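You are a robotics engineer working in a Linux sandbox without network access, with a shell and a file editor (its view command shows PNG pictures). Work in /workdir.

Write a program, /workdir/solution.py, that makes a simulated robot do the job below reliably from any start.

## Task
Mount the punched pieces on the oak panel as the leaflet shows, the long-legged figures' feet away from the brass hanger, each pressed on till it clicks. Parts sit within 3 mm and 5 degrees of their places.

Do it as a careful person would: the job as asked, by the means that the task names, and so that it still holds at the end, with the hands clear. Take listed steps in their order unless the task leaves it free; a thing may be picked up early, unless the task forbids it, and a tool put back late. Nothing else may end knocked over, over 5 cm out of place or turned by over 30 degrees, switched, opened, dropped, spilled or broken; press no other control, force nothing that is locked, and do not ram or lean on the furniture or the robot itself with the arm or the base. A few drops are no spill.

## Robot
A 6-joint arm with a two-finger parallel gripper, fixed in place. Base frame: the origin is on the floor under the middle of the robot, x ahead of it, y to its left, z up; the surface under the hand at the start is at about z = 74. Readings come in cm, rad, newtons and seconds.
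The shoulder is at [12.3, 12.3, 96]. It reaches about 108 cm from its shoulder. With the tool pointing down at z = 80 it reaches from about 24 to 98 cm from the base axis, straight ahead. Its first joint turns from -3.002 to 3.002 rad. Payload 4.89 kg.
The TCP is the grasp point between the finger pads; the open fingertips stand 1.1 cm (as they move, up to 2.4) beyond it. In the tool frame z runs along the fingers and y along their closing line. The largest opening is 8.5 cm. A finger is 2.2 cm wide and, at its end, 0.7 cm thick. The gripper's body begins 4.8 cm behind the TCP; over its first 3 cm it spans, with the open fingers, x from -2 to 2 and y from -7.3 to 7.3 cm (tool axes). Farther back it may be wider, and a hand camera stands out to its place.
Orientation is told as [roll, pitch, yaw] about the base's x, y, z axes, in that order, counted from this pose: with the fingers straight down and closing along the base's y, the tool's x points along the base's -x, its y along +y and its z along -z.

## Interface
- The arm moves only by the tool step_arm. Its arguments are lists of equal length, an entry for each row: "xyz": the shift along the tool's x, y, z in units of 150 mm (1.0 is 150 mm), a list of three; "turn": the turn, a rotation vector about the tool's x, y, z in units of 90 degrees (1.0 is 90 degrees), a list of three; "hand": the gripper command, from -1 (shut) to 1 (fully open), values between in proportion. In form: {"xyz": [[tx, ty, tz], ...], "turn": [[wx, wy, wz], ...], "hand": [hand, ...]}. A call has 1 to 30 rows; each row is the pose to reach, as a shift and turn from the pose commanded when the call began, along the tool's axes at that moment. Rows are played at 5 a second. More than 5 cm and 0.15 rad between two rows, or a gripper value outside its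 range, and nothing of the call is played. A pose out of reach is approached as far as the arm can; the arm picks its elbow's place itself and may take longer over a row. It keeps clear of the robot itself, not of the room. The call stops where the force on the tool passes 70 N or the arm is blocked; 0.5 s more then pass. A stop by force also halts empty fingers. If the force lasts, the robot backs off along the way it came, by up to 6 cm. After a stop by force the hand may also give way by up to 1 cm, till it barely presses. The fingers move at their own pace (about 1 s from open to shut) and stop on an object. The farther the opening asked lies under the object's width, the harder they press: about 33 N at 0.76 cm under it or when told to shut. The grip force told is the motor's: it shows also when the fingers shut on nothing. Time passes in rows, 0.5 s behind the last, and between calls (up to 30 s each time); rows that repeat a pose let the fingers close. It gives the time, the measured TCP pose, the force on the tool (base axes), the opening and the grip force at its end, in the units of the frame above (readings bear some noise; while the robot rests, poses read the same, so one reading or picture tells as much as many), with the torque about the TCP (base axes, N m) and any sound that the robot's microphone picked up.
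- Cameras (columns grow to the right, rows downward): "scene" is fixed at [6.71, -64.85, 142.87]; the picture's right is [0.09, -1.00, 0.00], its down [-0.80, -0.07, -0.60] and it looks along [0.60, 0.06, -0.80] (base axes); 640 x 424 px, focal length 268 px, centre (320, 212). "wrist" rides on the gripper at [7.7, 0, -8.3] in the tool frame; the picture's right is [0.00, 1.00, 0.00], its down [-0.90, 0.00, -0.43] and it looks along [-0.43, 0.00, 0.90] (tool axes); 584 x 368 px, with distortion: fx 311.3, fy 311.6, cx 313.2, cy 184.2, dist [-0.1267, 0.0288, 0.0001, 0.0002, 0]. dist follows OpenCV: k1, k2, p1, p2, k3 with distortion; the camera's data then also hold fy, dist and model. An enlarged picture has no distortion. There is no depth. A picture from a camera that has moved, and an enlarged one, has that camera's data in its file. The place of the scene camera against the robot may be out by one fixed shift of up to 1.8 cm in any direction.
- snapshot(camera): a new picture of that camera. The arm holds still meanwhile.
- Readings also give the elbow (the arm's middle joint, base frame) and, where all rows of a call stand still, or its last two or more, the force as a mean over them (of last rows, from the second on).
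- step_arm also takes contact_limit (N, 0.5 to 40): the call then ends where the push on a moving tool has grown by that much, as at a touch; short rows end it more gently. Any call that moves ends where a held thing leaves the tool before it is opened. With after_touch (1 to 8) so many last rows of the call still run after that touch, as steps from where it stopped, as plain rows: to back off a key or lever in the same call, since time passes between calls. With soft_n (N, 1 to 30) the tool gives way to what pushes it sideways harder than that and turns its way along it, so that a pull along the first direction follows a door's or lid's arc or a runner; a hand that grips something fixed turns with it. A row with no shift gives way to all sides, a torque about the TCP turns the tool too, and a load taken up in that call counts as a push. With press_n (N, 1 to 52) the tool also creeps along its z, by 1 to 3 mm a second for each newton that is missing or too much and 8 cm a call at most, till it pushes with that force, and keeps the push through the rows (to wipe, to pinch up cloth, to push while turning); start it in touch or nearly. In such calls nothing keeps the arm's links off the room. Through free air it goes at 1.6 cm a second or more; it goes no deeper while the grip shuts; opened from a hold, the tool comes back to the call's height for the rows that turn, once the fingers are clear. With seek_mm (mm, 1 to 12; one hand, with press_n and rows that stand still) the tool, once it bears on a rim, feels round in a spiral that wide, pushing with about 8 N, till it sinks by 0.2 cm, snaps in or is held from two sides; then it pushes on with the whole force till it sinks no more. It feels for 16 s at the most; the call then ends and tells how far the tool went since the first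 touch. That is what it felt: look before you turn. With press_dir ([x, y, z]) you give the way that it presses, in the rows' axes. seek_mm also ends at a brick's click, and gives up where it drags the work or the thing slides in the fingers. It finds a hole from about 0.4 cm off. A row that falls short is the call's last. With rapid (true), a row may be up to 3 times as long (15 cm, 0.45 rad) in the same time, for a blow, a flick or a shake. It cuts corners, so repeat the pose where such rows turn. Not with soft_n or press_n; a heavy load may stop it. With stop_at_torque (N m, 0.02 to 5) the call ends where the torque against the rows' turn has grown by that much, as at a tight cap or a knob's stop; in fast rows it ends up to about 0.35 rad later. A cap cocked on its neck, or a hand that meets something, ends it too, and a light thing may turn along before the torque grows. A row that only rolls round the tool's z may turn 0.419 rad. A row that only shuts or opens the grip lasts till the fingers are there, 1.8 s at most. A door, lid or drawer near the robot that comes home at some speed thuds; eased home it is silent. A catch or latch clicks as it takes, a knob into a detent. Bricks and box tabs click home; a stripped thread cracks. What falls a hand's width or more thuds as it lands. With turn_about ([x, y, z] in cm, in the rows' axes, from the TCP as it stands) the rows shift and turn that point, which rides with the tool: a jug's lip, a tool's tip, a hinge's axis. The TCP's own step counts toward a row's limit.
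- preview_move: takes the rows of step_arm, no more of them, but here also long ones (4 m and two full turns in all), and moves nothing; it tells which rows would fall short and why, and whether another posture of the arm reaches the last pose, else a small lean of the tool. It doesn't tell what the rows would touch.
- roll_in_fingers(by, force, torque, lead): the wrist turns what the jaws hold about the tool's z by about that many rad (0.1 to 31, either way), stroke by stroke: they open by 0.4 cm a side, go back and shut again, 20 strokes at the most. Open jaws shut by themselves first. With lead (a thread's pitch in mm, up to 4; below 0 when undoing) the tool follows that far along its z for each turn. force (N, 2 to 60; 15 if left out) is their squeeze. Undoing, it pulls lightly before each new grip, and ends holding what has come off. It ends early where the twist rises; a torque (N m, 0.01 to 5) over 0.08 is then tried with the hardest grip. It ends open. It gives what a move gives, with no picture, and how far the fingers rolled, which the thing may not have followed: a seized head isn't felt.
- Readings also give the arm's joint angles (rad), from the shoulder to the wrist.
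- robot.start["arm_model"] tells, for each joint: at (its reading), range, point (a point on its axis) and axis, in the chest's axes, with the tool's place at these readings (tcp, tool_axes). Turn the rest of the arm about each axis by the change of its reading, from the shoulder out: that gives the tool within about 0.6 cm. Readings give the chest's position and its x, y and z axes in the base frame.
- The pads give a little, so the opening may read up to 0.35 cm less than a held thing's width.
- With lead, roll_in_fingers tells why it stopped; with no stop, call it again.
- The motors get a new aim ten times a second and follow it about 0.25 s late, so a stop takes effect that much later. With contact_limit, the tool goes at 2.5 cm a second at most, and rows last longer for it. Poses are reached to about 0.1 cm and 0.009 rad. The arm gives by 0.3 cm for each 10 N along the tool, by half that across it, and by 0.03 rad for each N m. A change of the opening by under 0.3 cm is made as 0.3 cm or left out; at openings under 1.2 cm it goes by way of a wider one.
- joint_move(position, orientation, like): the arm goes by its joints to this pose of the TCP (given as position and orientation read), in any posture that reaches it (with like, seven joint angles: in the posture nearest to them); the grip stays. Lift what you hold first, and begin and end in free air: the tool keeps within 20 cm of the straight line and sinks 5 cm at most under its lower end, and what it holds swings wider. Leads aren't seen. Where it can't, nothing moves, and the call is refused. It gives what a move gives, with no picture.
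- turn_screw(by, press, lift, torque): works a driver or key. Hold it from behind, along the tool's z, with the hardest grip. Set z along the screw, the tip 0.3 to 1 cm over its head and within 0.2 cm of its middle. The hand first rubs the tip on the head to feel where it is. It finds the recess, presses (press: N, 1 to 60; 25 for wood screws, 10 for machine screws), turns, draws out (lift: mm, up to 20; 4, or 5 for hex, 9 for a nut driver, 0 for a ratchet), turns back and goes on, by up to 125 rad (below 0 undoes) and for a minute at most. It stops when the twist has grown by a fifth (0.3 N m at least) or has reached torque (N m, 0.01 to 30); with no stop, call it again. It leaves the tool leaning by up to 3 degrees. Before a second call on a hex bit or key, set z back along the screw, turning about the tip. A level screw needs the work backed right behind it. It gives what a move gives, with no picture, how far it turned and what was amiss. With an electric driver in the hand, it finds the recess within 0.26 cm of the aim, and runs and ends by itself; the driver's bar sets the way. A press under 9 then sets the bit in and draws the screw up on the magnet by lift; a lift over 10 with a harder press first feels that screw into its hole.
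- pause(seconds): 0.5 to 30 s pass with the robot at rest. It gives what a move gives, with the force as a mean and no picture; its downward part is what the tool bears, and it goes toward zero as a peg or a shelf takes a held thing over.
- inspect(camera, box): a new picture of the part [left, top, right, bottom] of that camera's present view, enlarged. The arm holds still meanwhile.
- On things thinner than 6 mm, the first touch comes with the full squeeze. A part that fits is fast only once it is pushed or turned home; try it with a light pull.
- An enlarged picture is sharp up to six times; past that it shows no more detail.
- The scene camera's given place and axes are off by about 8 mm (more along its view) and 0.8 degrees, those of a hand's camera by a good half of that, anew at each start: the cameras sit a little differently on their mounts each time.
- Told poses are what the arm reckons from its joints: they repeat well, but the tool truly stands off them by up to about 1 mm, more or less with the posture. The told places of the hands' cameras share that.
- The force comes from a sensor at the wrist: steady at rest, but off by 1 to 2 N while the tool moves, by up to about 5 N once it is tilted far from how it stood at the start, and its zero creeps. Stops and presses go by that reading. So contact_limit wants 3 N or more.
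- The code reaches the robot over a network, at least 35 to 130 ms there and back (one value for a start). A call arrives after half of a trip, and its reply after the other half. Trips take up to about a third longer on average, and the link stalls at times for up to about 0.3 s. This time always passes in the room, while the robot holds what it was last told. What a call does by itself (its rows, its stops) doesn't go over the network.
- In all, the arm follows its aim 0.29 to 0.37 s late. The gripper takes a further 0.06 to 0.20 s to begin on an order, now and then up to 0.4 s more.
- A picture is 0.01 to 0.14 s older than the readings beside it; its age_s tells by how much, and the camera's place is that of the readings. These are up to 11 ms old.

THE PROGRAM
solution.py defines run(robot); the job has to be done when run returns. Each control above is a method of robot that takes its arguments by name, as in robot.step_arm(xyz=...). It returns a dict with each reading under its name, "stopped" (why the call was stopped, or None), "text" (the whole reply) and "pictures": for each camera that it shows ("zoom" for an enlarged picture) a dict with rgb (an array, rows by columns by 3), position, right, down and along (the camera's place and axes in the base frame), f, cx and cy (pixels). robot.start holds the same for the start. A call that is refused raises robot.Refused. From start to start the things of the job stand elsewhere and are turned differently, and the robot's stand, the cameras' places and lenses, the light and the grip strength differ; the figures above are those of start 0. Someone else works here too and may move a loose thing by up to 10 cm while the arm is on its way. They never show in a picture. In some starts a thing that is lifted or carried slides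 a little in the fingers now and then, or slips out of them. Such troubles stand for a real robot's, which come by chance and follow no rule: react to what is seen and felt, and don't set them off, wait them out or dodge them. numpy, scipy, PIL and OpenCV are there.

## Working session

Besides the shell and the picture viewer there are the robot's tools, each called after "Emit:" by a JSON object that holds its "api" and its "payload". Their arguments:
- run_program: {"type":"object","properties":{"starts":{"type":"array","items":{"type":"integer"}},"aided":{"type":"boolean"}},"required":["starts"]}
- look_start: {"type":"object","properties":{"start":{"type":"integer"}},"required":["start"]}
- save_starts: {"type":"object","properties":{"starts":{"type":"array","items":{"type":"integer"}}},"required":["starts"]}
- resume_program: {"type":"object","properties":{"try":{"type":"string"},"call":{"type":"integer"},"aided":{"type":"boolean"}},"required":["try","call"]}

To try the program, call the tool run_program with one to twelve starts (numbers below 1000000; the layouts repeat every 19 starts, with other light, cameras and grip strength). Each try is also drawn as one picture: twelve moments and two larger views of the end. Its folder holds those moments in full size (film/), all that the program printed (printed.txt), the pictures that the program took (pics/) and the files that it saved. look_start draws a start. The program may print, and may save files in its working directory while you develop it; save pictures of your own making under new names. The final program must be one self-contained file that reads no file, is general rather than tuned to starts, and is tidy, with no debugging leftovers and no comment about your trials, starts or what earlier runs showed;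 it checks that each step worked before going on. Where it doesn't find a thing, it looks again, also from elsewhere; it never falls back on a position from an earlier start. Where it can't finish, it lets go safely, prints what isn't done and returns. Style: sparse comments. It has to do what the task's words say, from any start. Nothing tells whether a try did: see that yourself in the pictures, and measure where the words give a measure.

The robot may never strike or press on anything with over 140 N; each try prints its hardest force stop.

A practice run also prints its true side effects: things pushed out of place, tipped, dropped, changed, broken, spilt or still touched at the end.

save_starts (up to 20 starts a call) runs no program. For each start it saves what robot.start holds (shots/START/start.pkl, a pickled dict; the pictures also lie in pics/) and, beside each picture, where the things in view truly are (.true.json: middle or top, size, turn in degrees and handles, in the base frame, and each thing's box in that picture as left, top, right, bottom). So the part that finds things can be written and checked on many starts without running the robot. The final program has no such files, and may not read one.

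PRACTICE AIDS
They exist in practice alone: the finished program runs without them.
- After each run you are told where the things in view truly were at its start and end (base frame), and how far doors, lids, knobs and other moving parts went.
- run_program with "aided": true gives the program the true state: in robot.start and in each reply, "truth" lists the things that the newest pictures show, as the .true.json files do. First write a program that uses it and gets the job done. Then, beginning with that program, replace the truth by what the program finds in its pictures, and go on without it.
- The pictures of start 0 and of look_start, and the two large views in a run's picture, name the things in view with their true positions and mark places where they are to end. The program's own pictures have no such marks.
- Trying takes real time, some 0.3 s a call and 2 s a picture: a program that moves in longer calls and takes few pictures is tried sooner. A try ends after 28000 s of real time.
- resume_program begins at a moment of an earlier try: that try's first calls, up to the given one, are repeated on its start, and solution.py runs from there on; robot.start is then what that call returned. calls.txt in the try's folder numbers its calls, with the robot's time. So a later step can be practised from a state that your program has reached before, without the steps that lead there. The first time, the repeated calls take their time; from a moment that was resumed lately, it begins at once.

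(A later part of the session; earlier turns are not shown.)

View /workdir/pics/pair0.png

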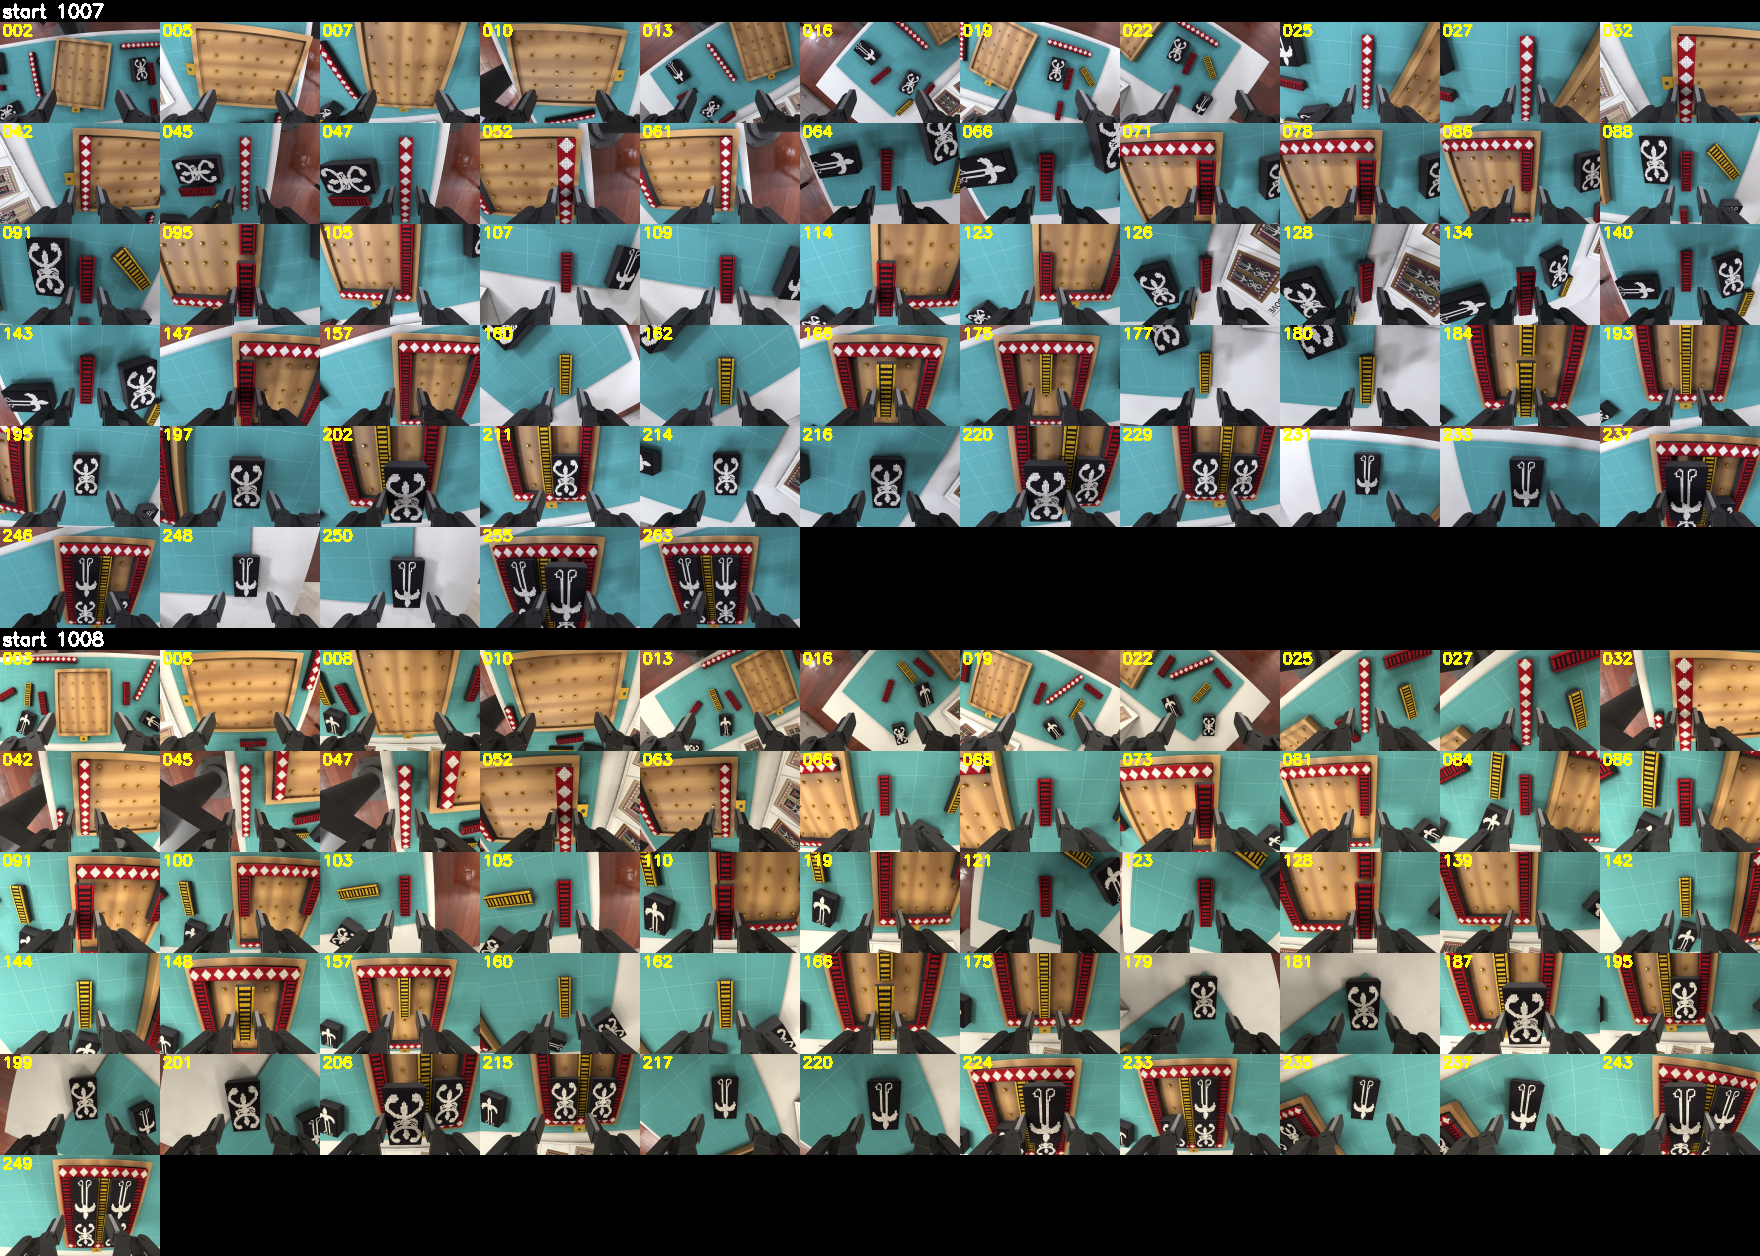

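View /workdir/pics/pair1.png

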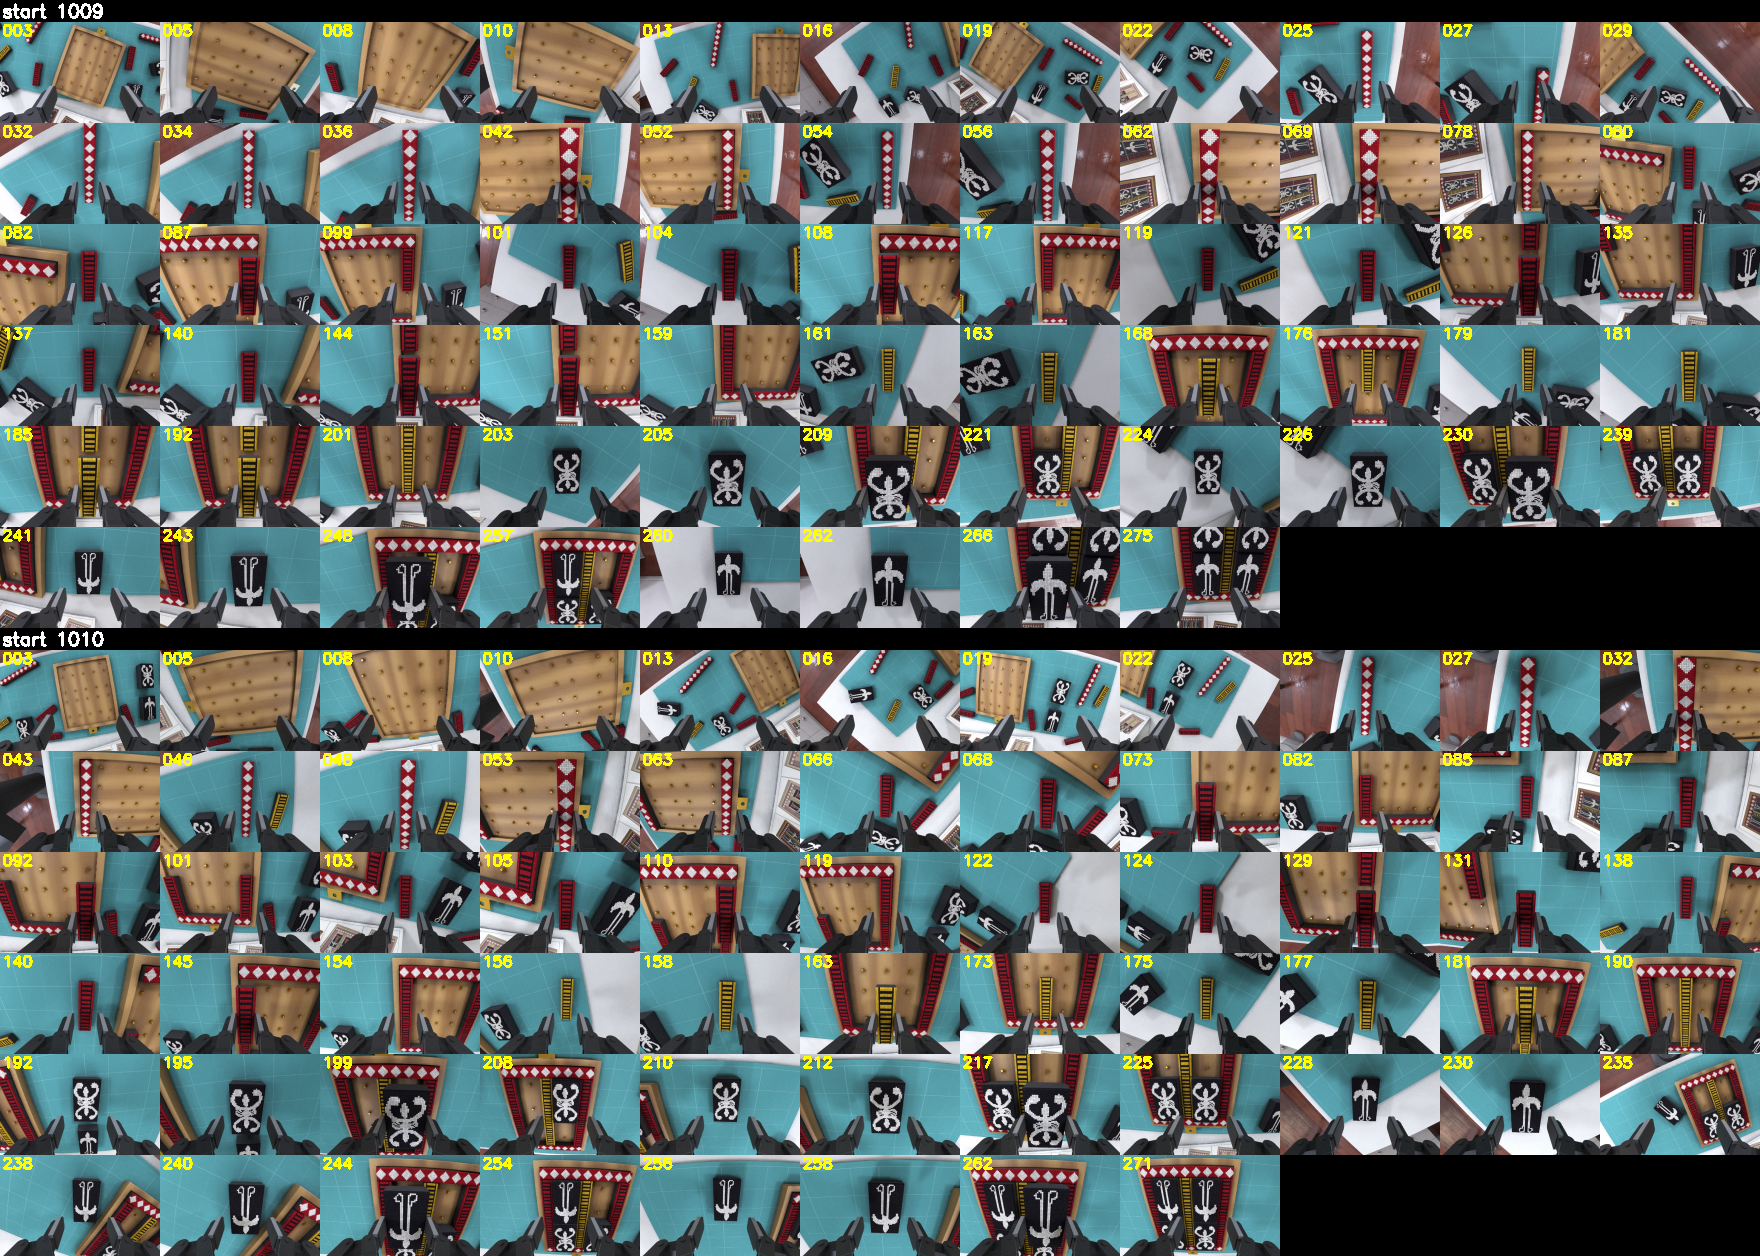

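View /workdir/pics/pair2.png

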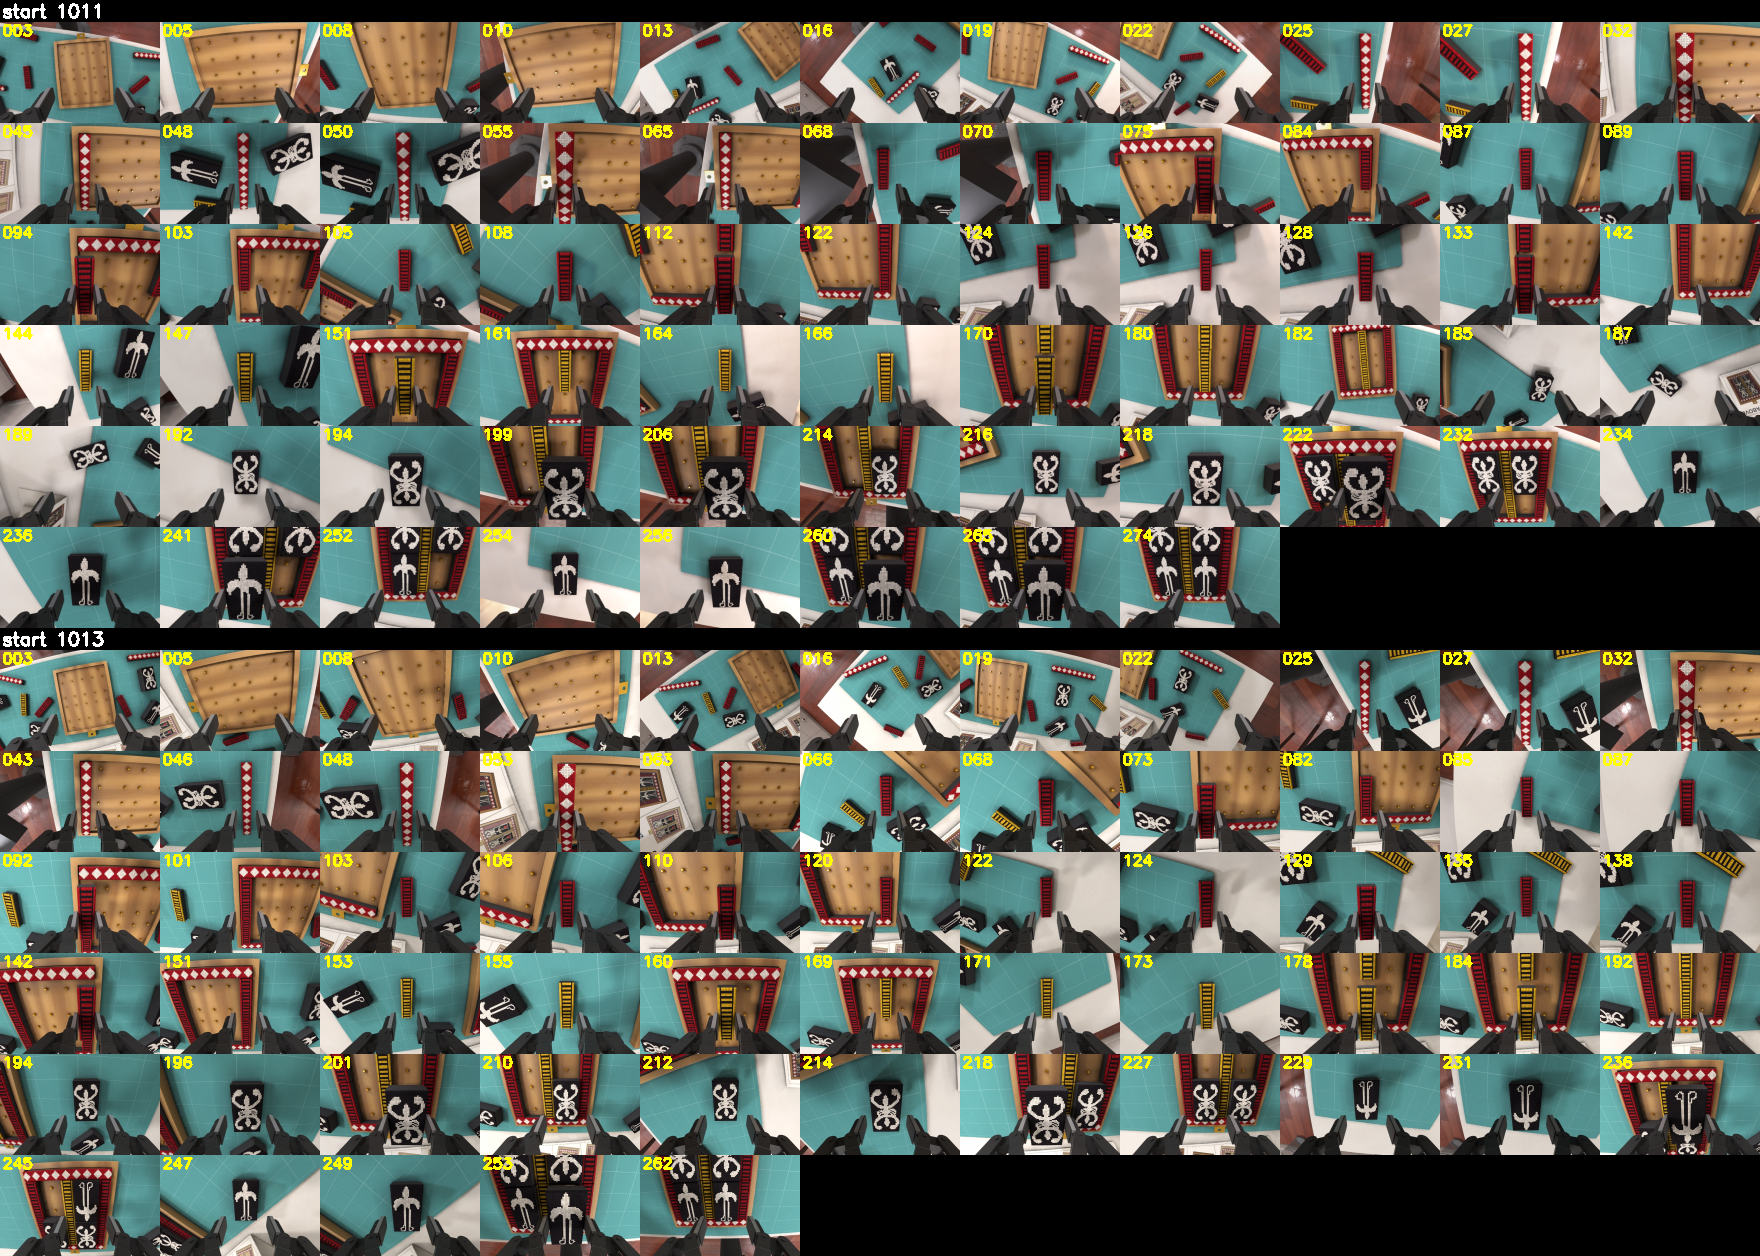

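View /workdir/pics/pair3.png

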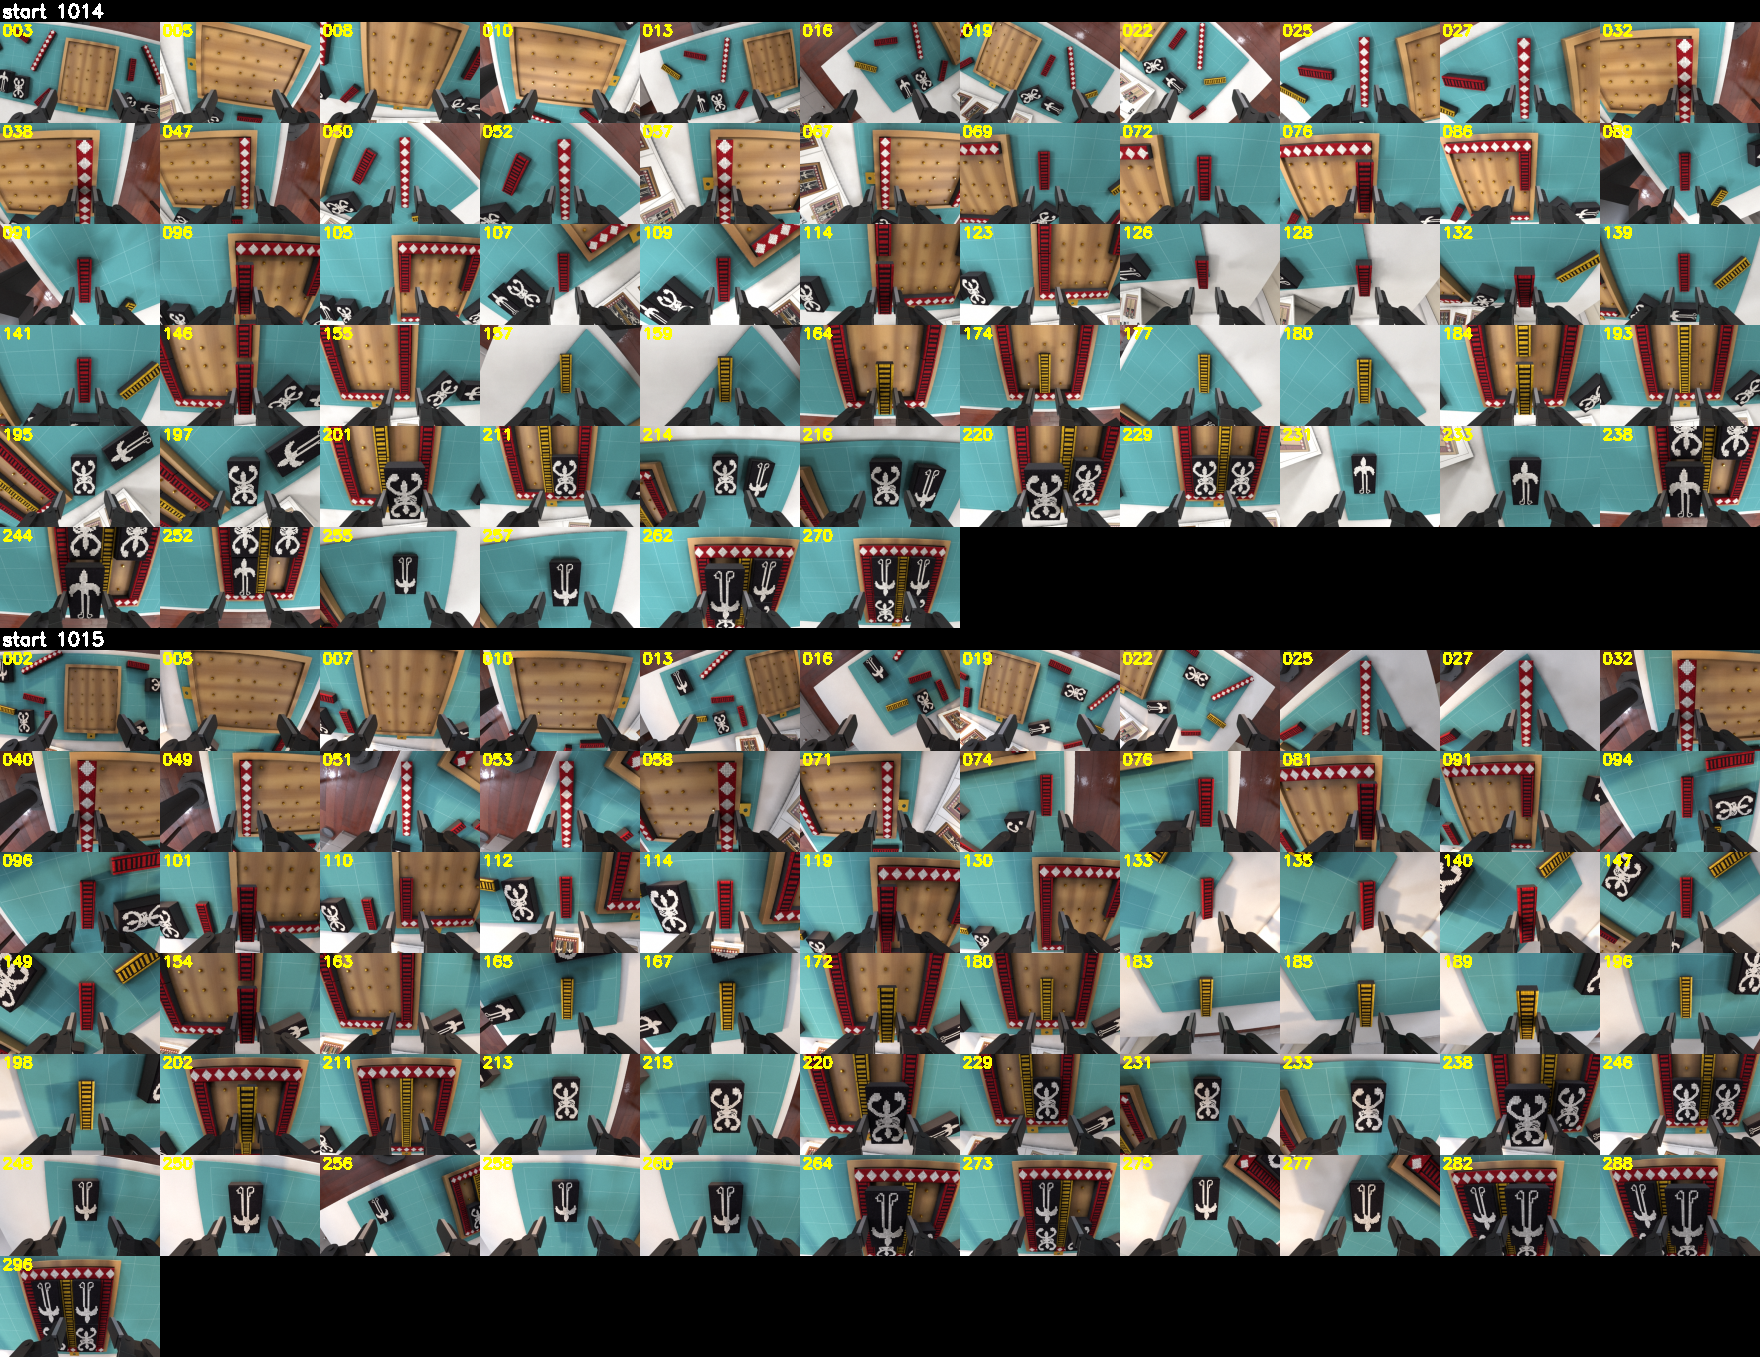

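View /workdir/pics/pair4.png

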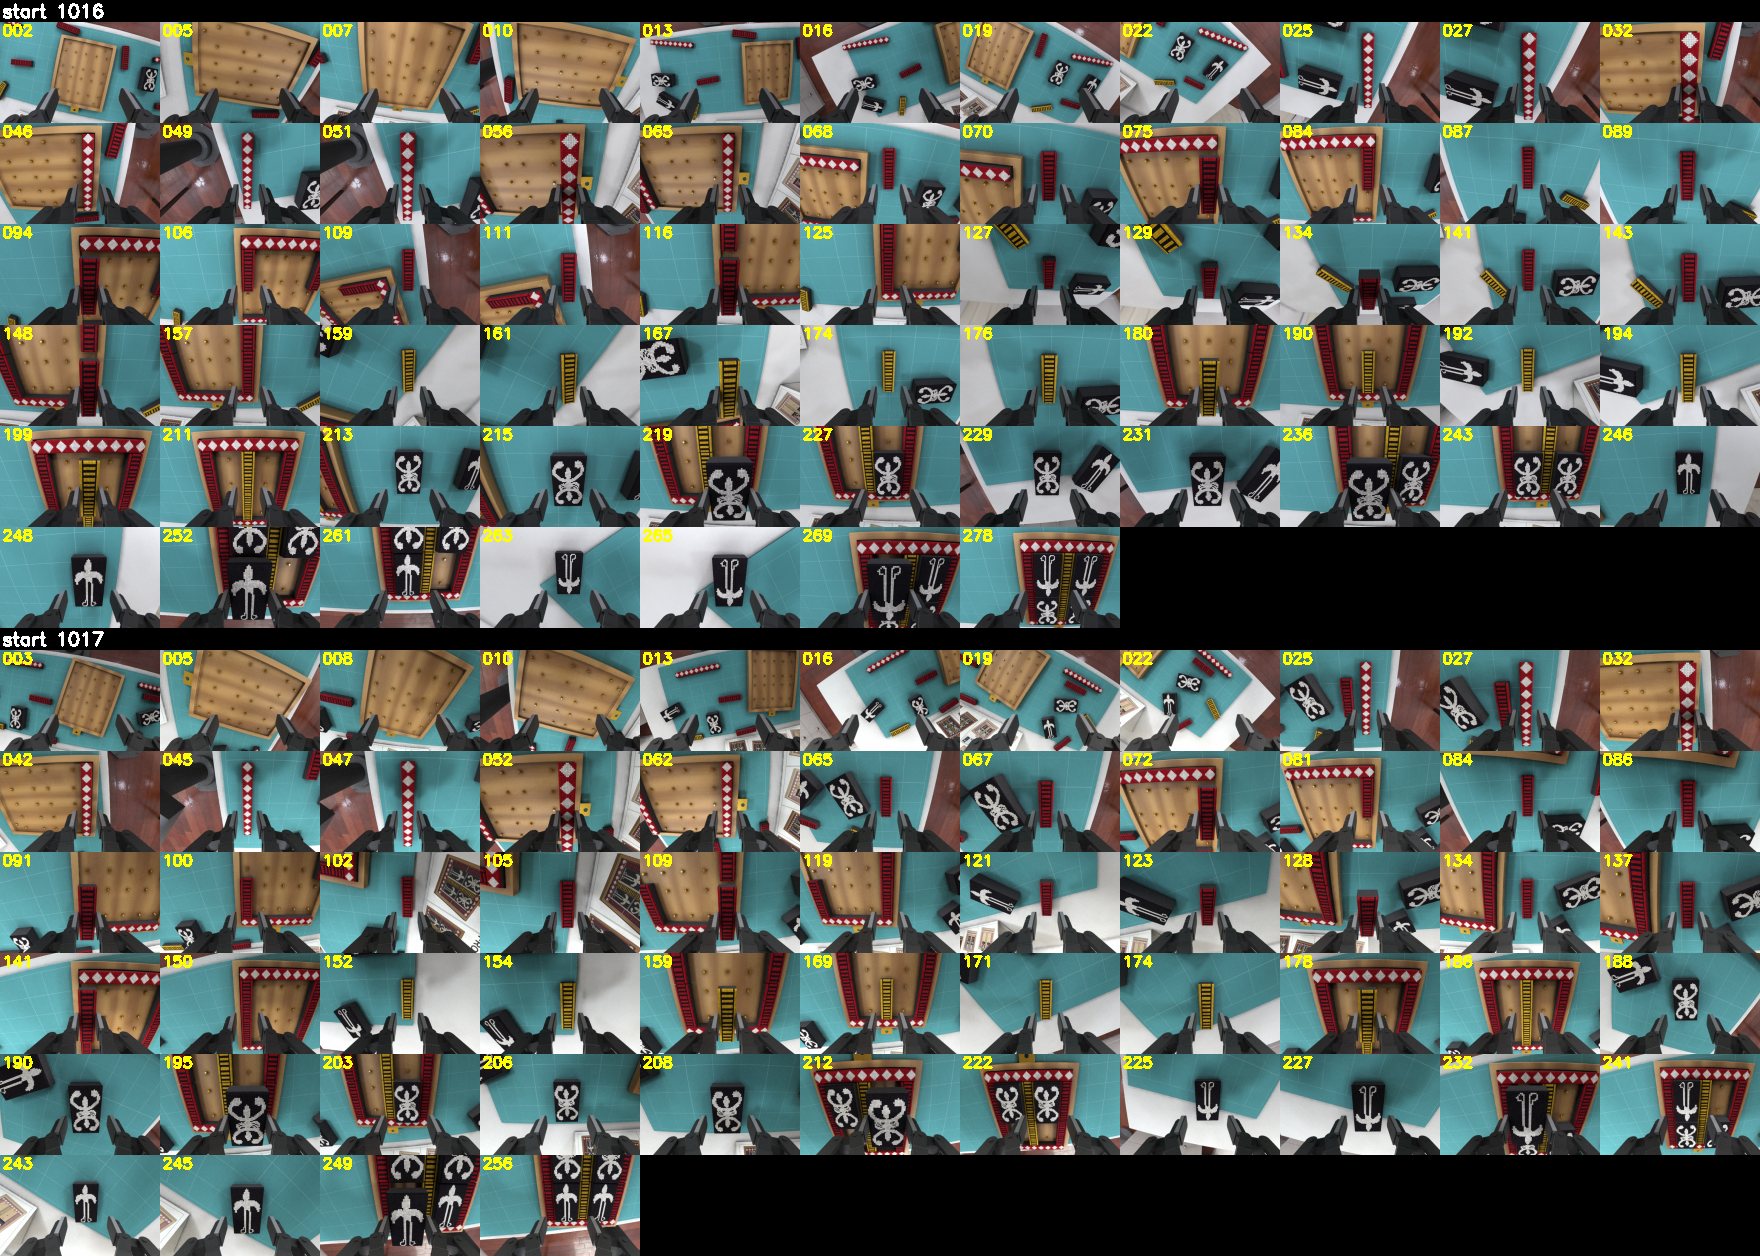

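View /workdir/pics/pair5.png

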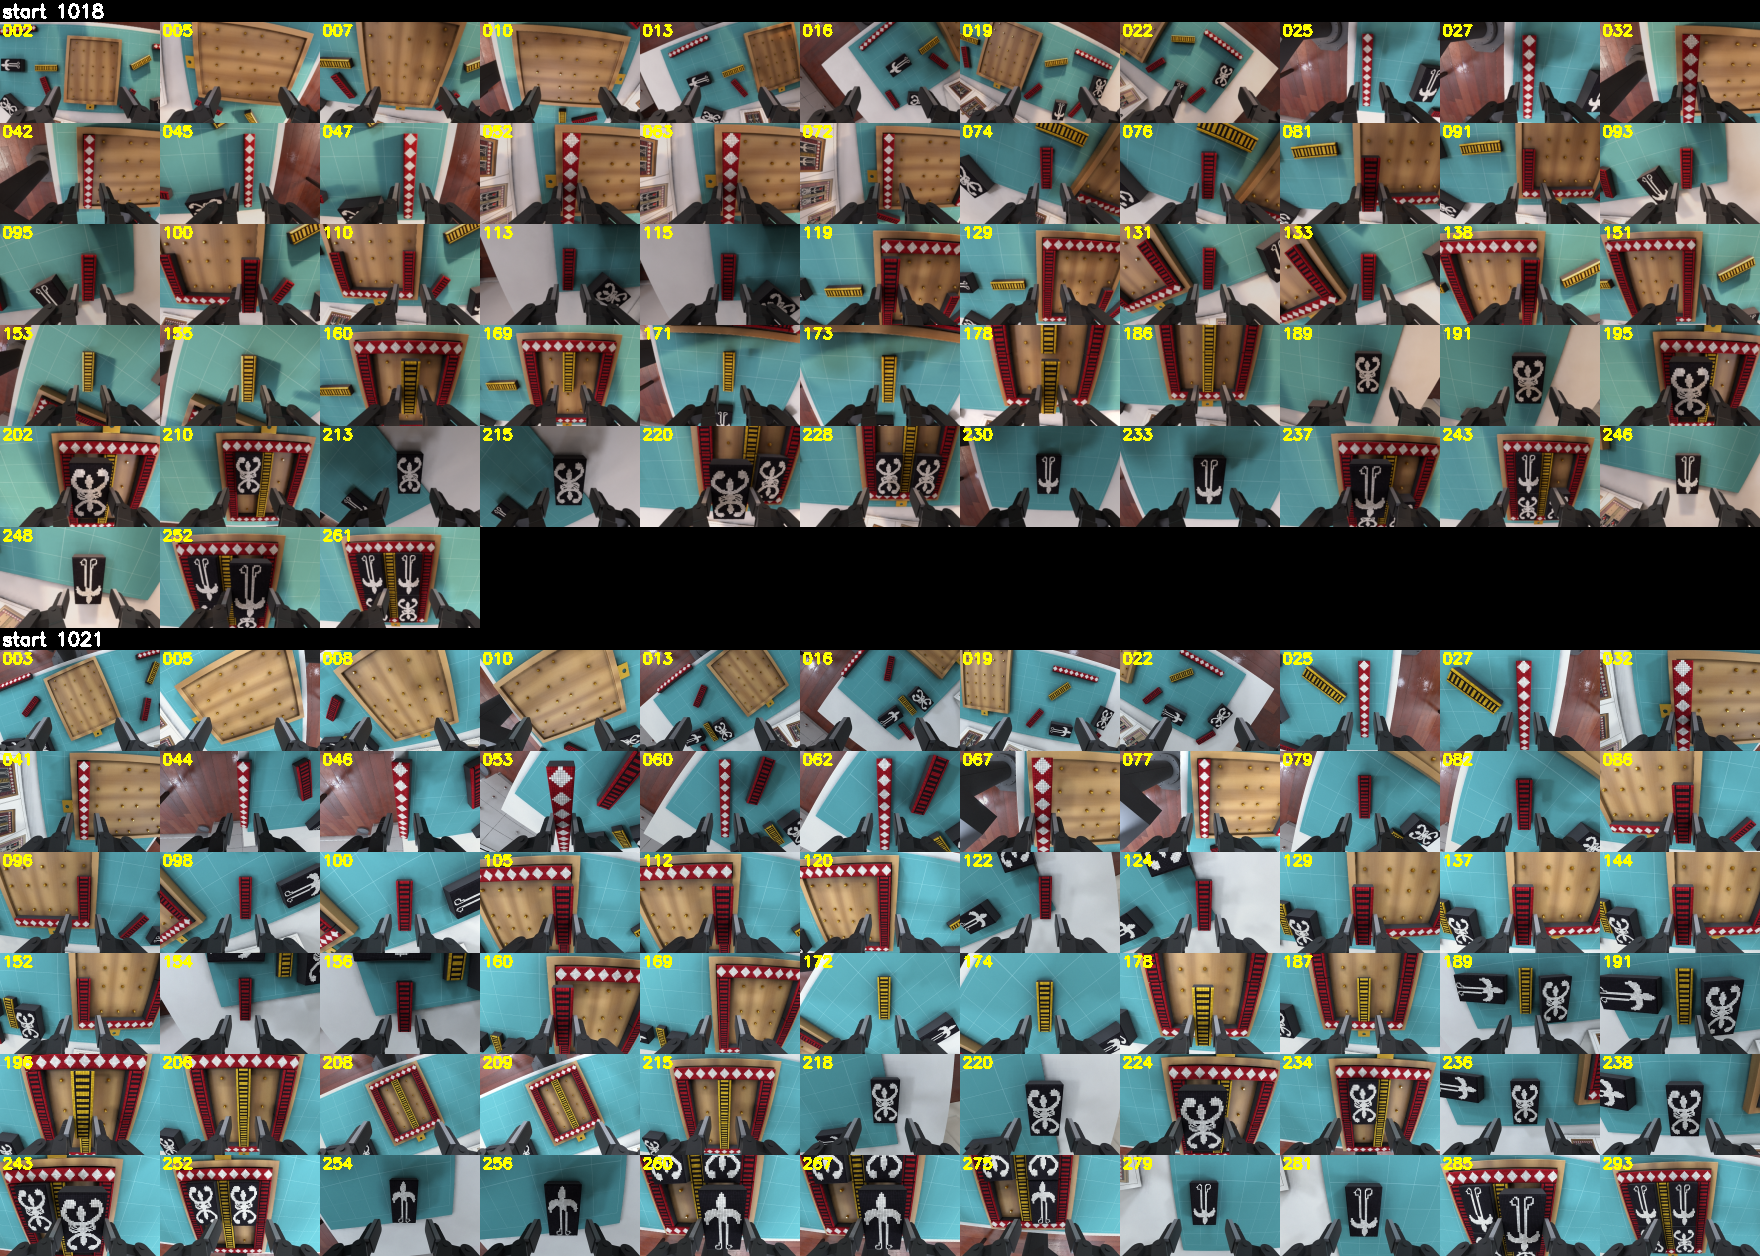

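View /workdir/pics/pair6.png

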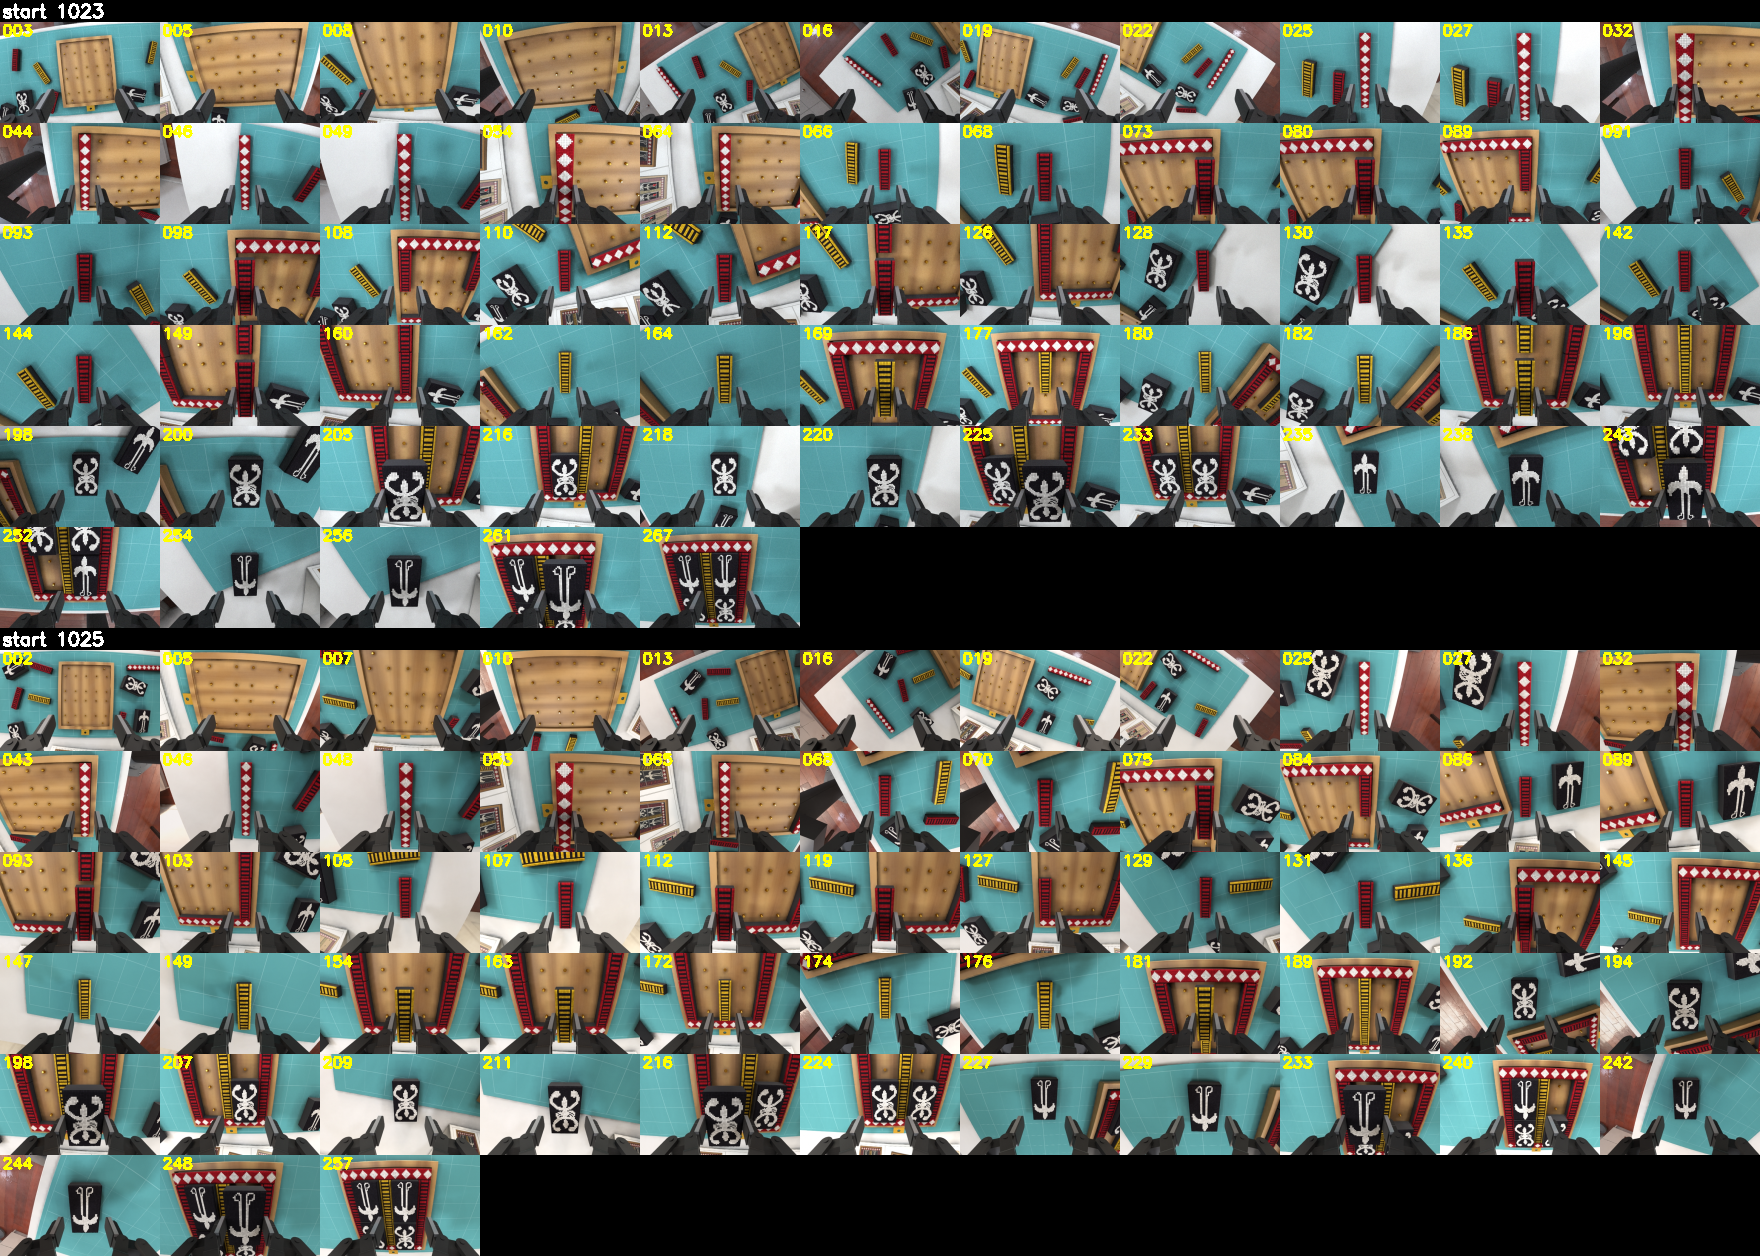

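```bash
cd /workdir && cmp solution.py runs/026_start1025/solution.py && cmp solution.py runs/025_start1007/solution.py && echo same; grep -n -i -E "truth|open\(|imwrite|pickle|#D|sleep" solution.py; grep -n -i -E "click|snap[^s]|print\(" solution.py
```

```text
same
312:def snap_piece(view, kind, guesses, reach):
376:    score, T = snap_piece(view, kind, guesses, reach)
638:        self.clicks = 0
646:        self.clicks += any(sound in reply["text"] for sound in ("snap", "click"))
1164:            if not arm.clicks:
1166:        return arm.clicks > 0
1200:            arm.clicks = 0
1208:            if arm.clicks or arm.tool[2, 3] - seat[2, 3] <= 0.47:
1231:        """Checks the piece on its place and, if it has not clicked, presses on it with the fingertips."""
1234:        if error is None or not arm.clicks:
1237:        if error is not None and not arm.clicks:
1246:                if arm.clicks:
1250:        if error is not None and (arm.clicks or error[2, 3] < 0.08):
1294:        print(f"Stopped: {trouble}.")
1297:    print(f"Not mounted: {', '.join(missing)}." if missing else "All twelve pieces are mounted.")
```

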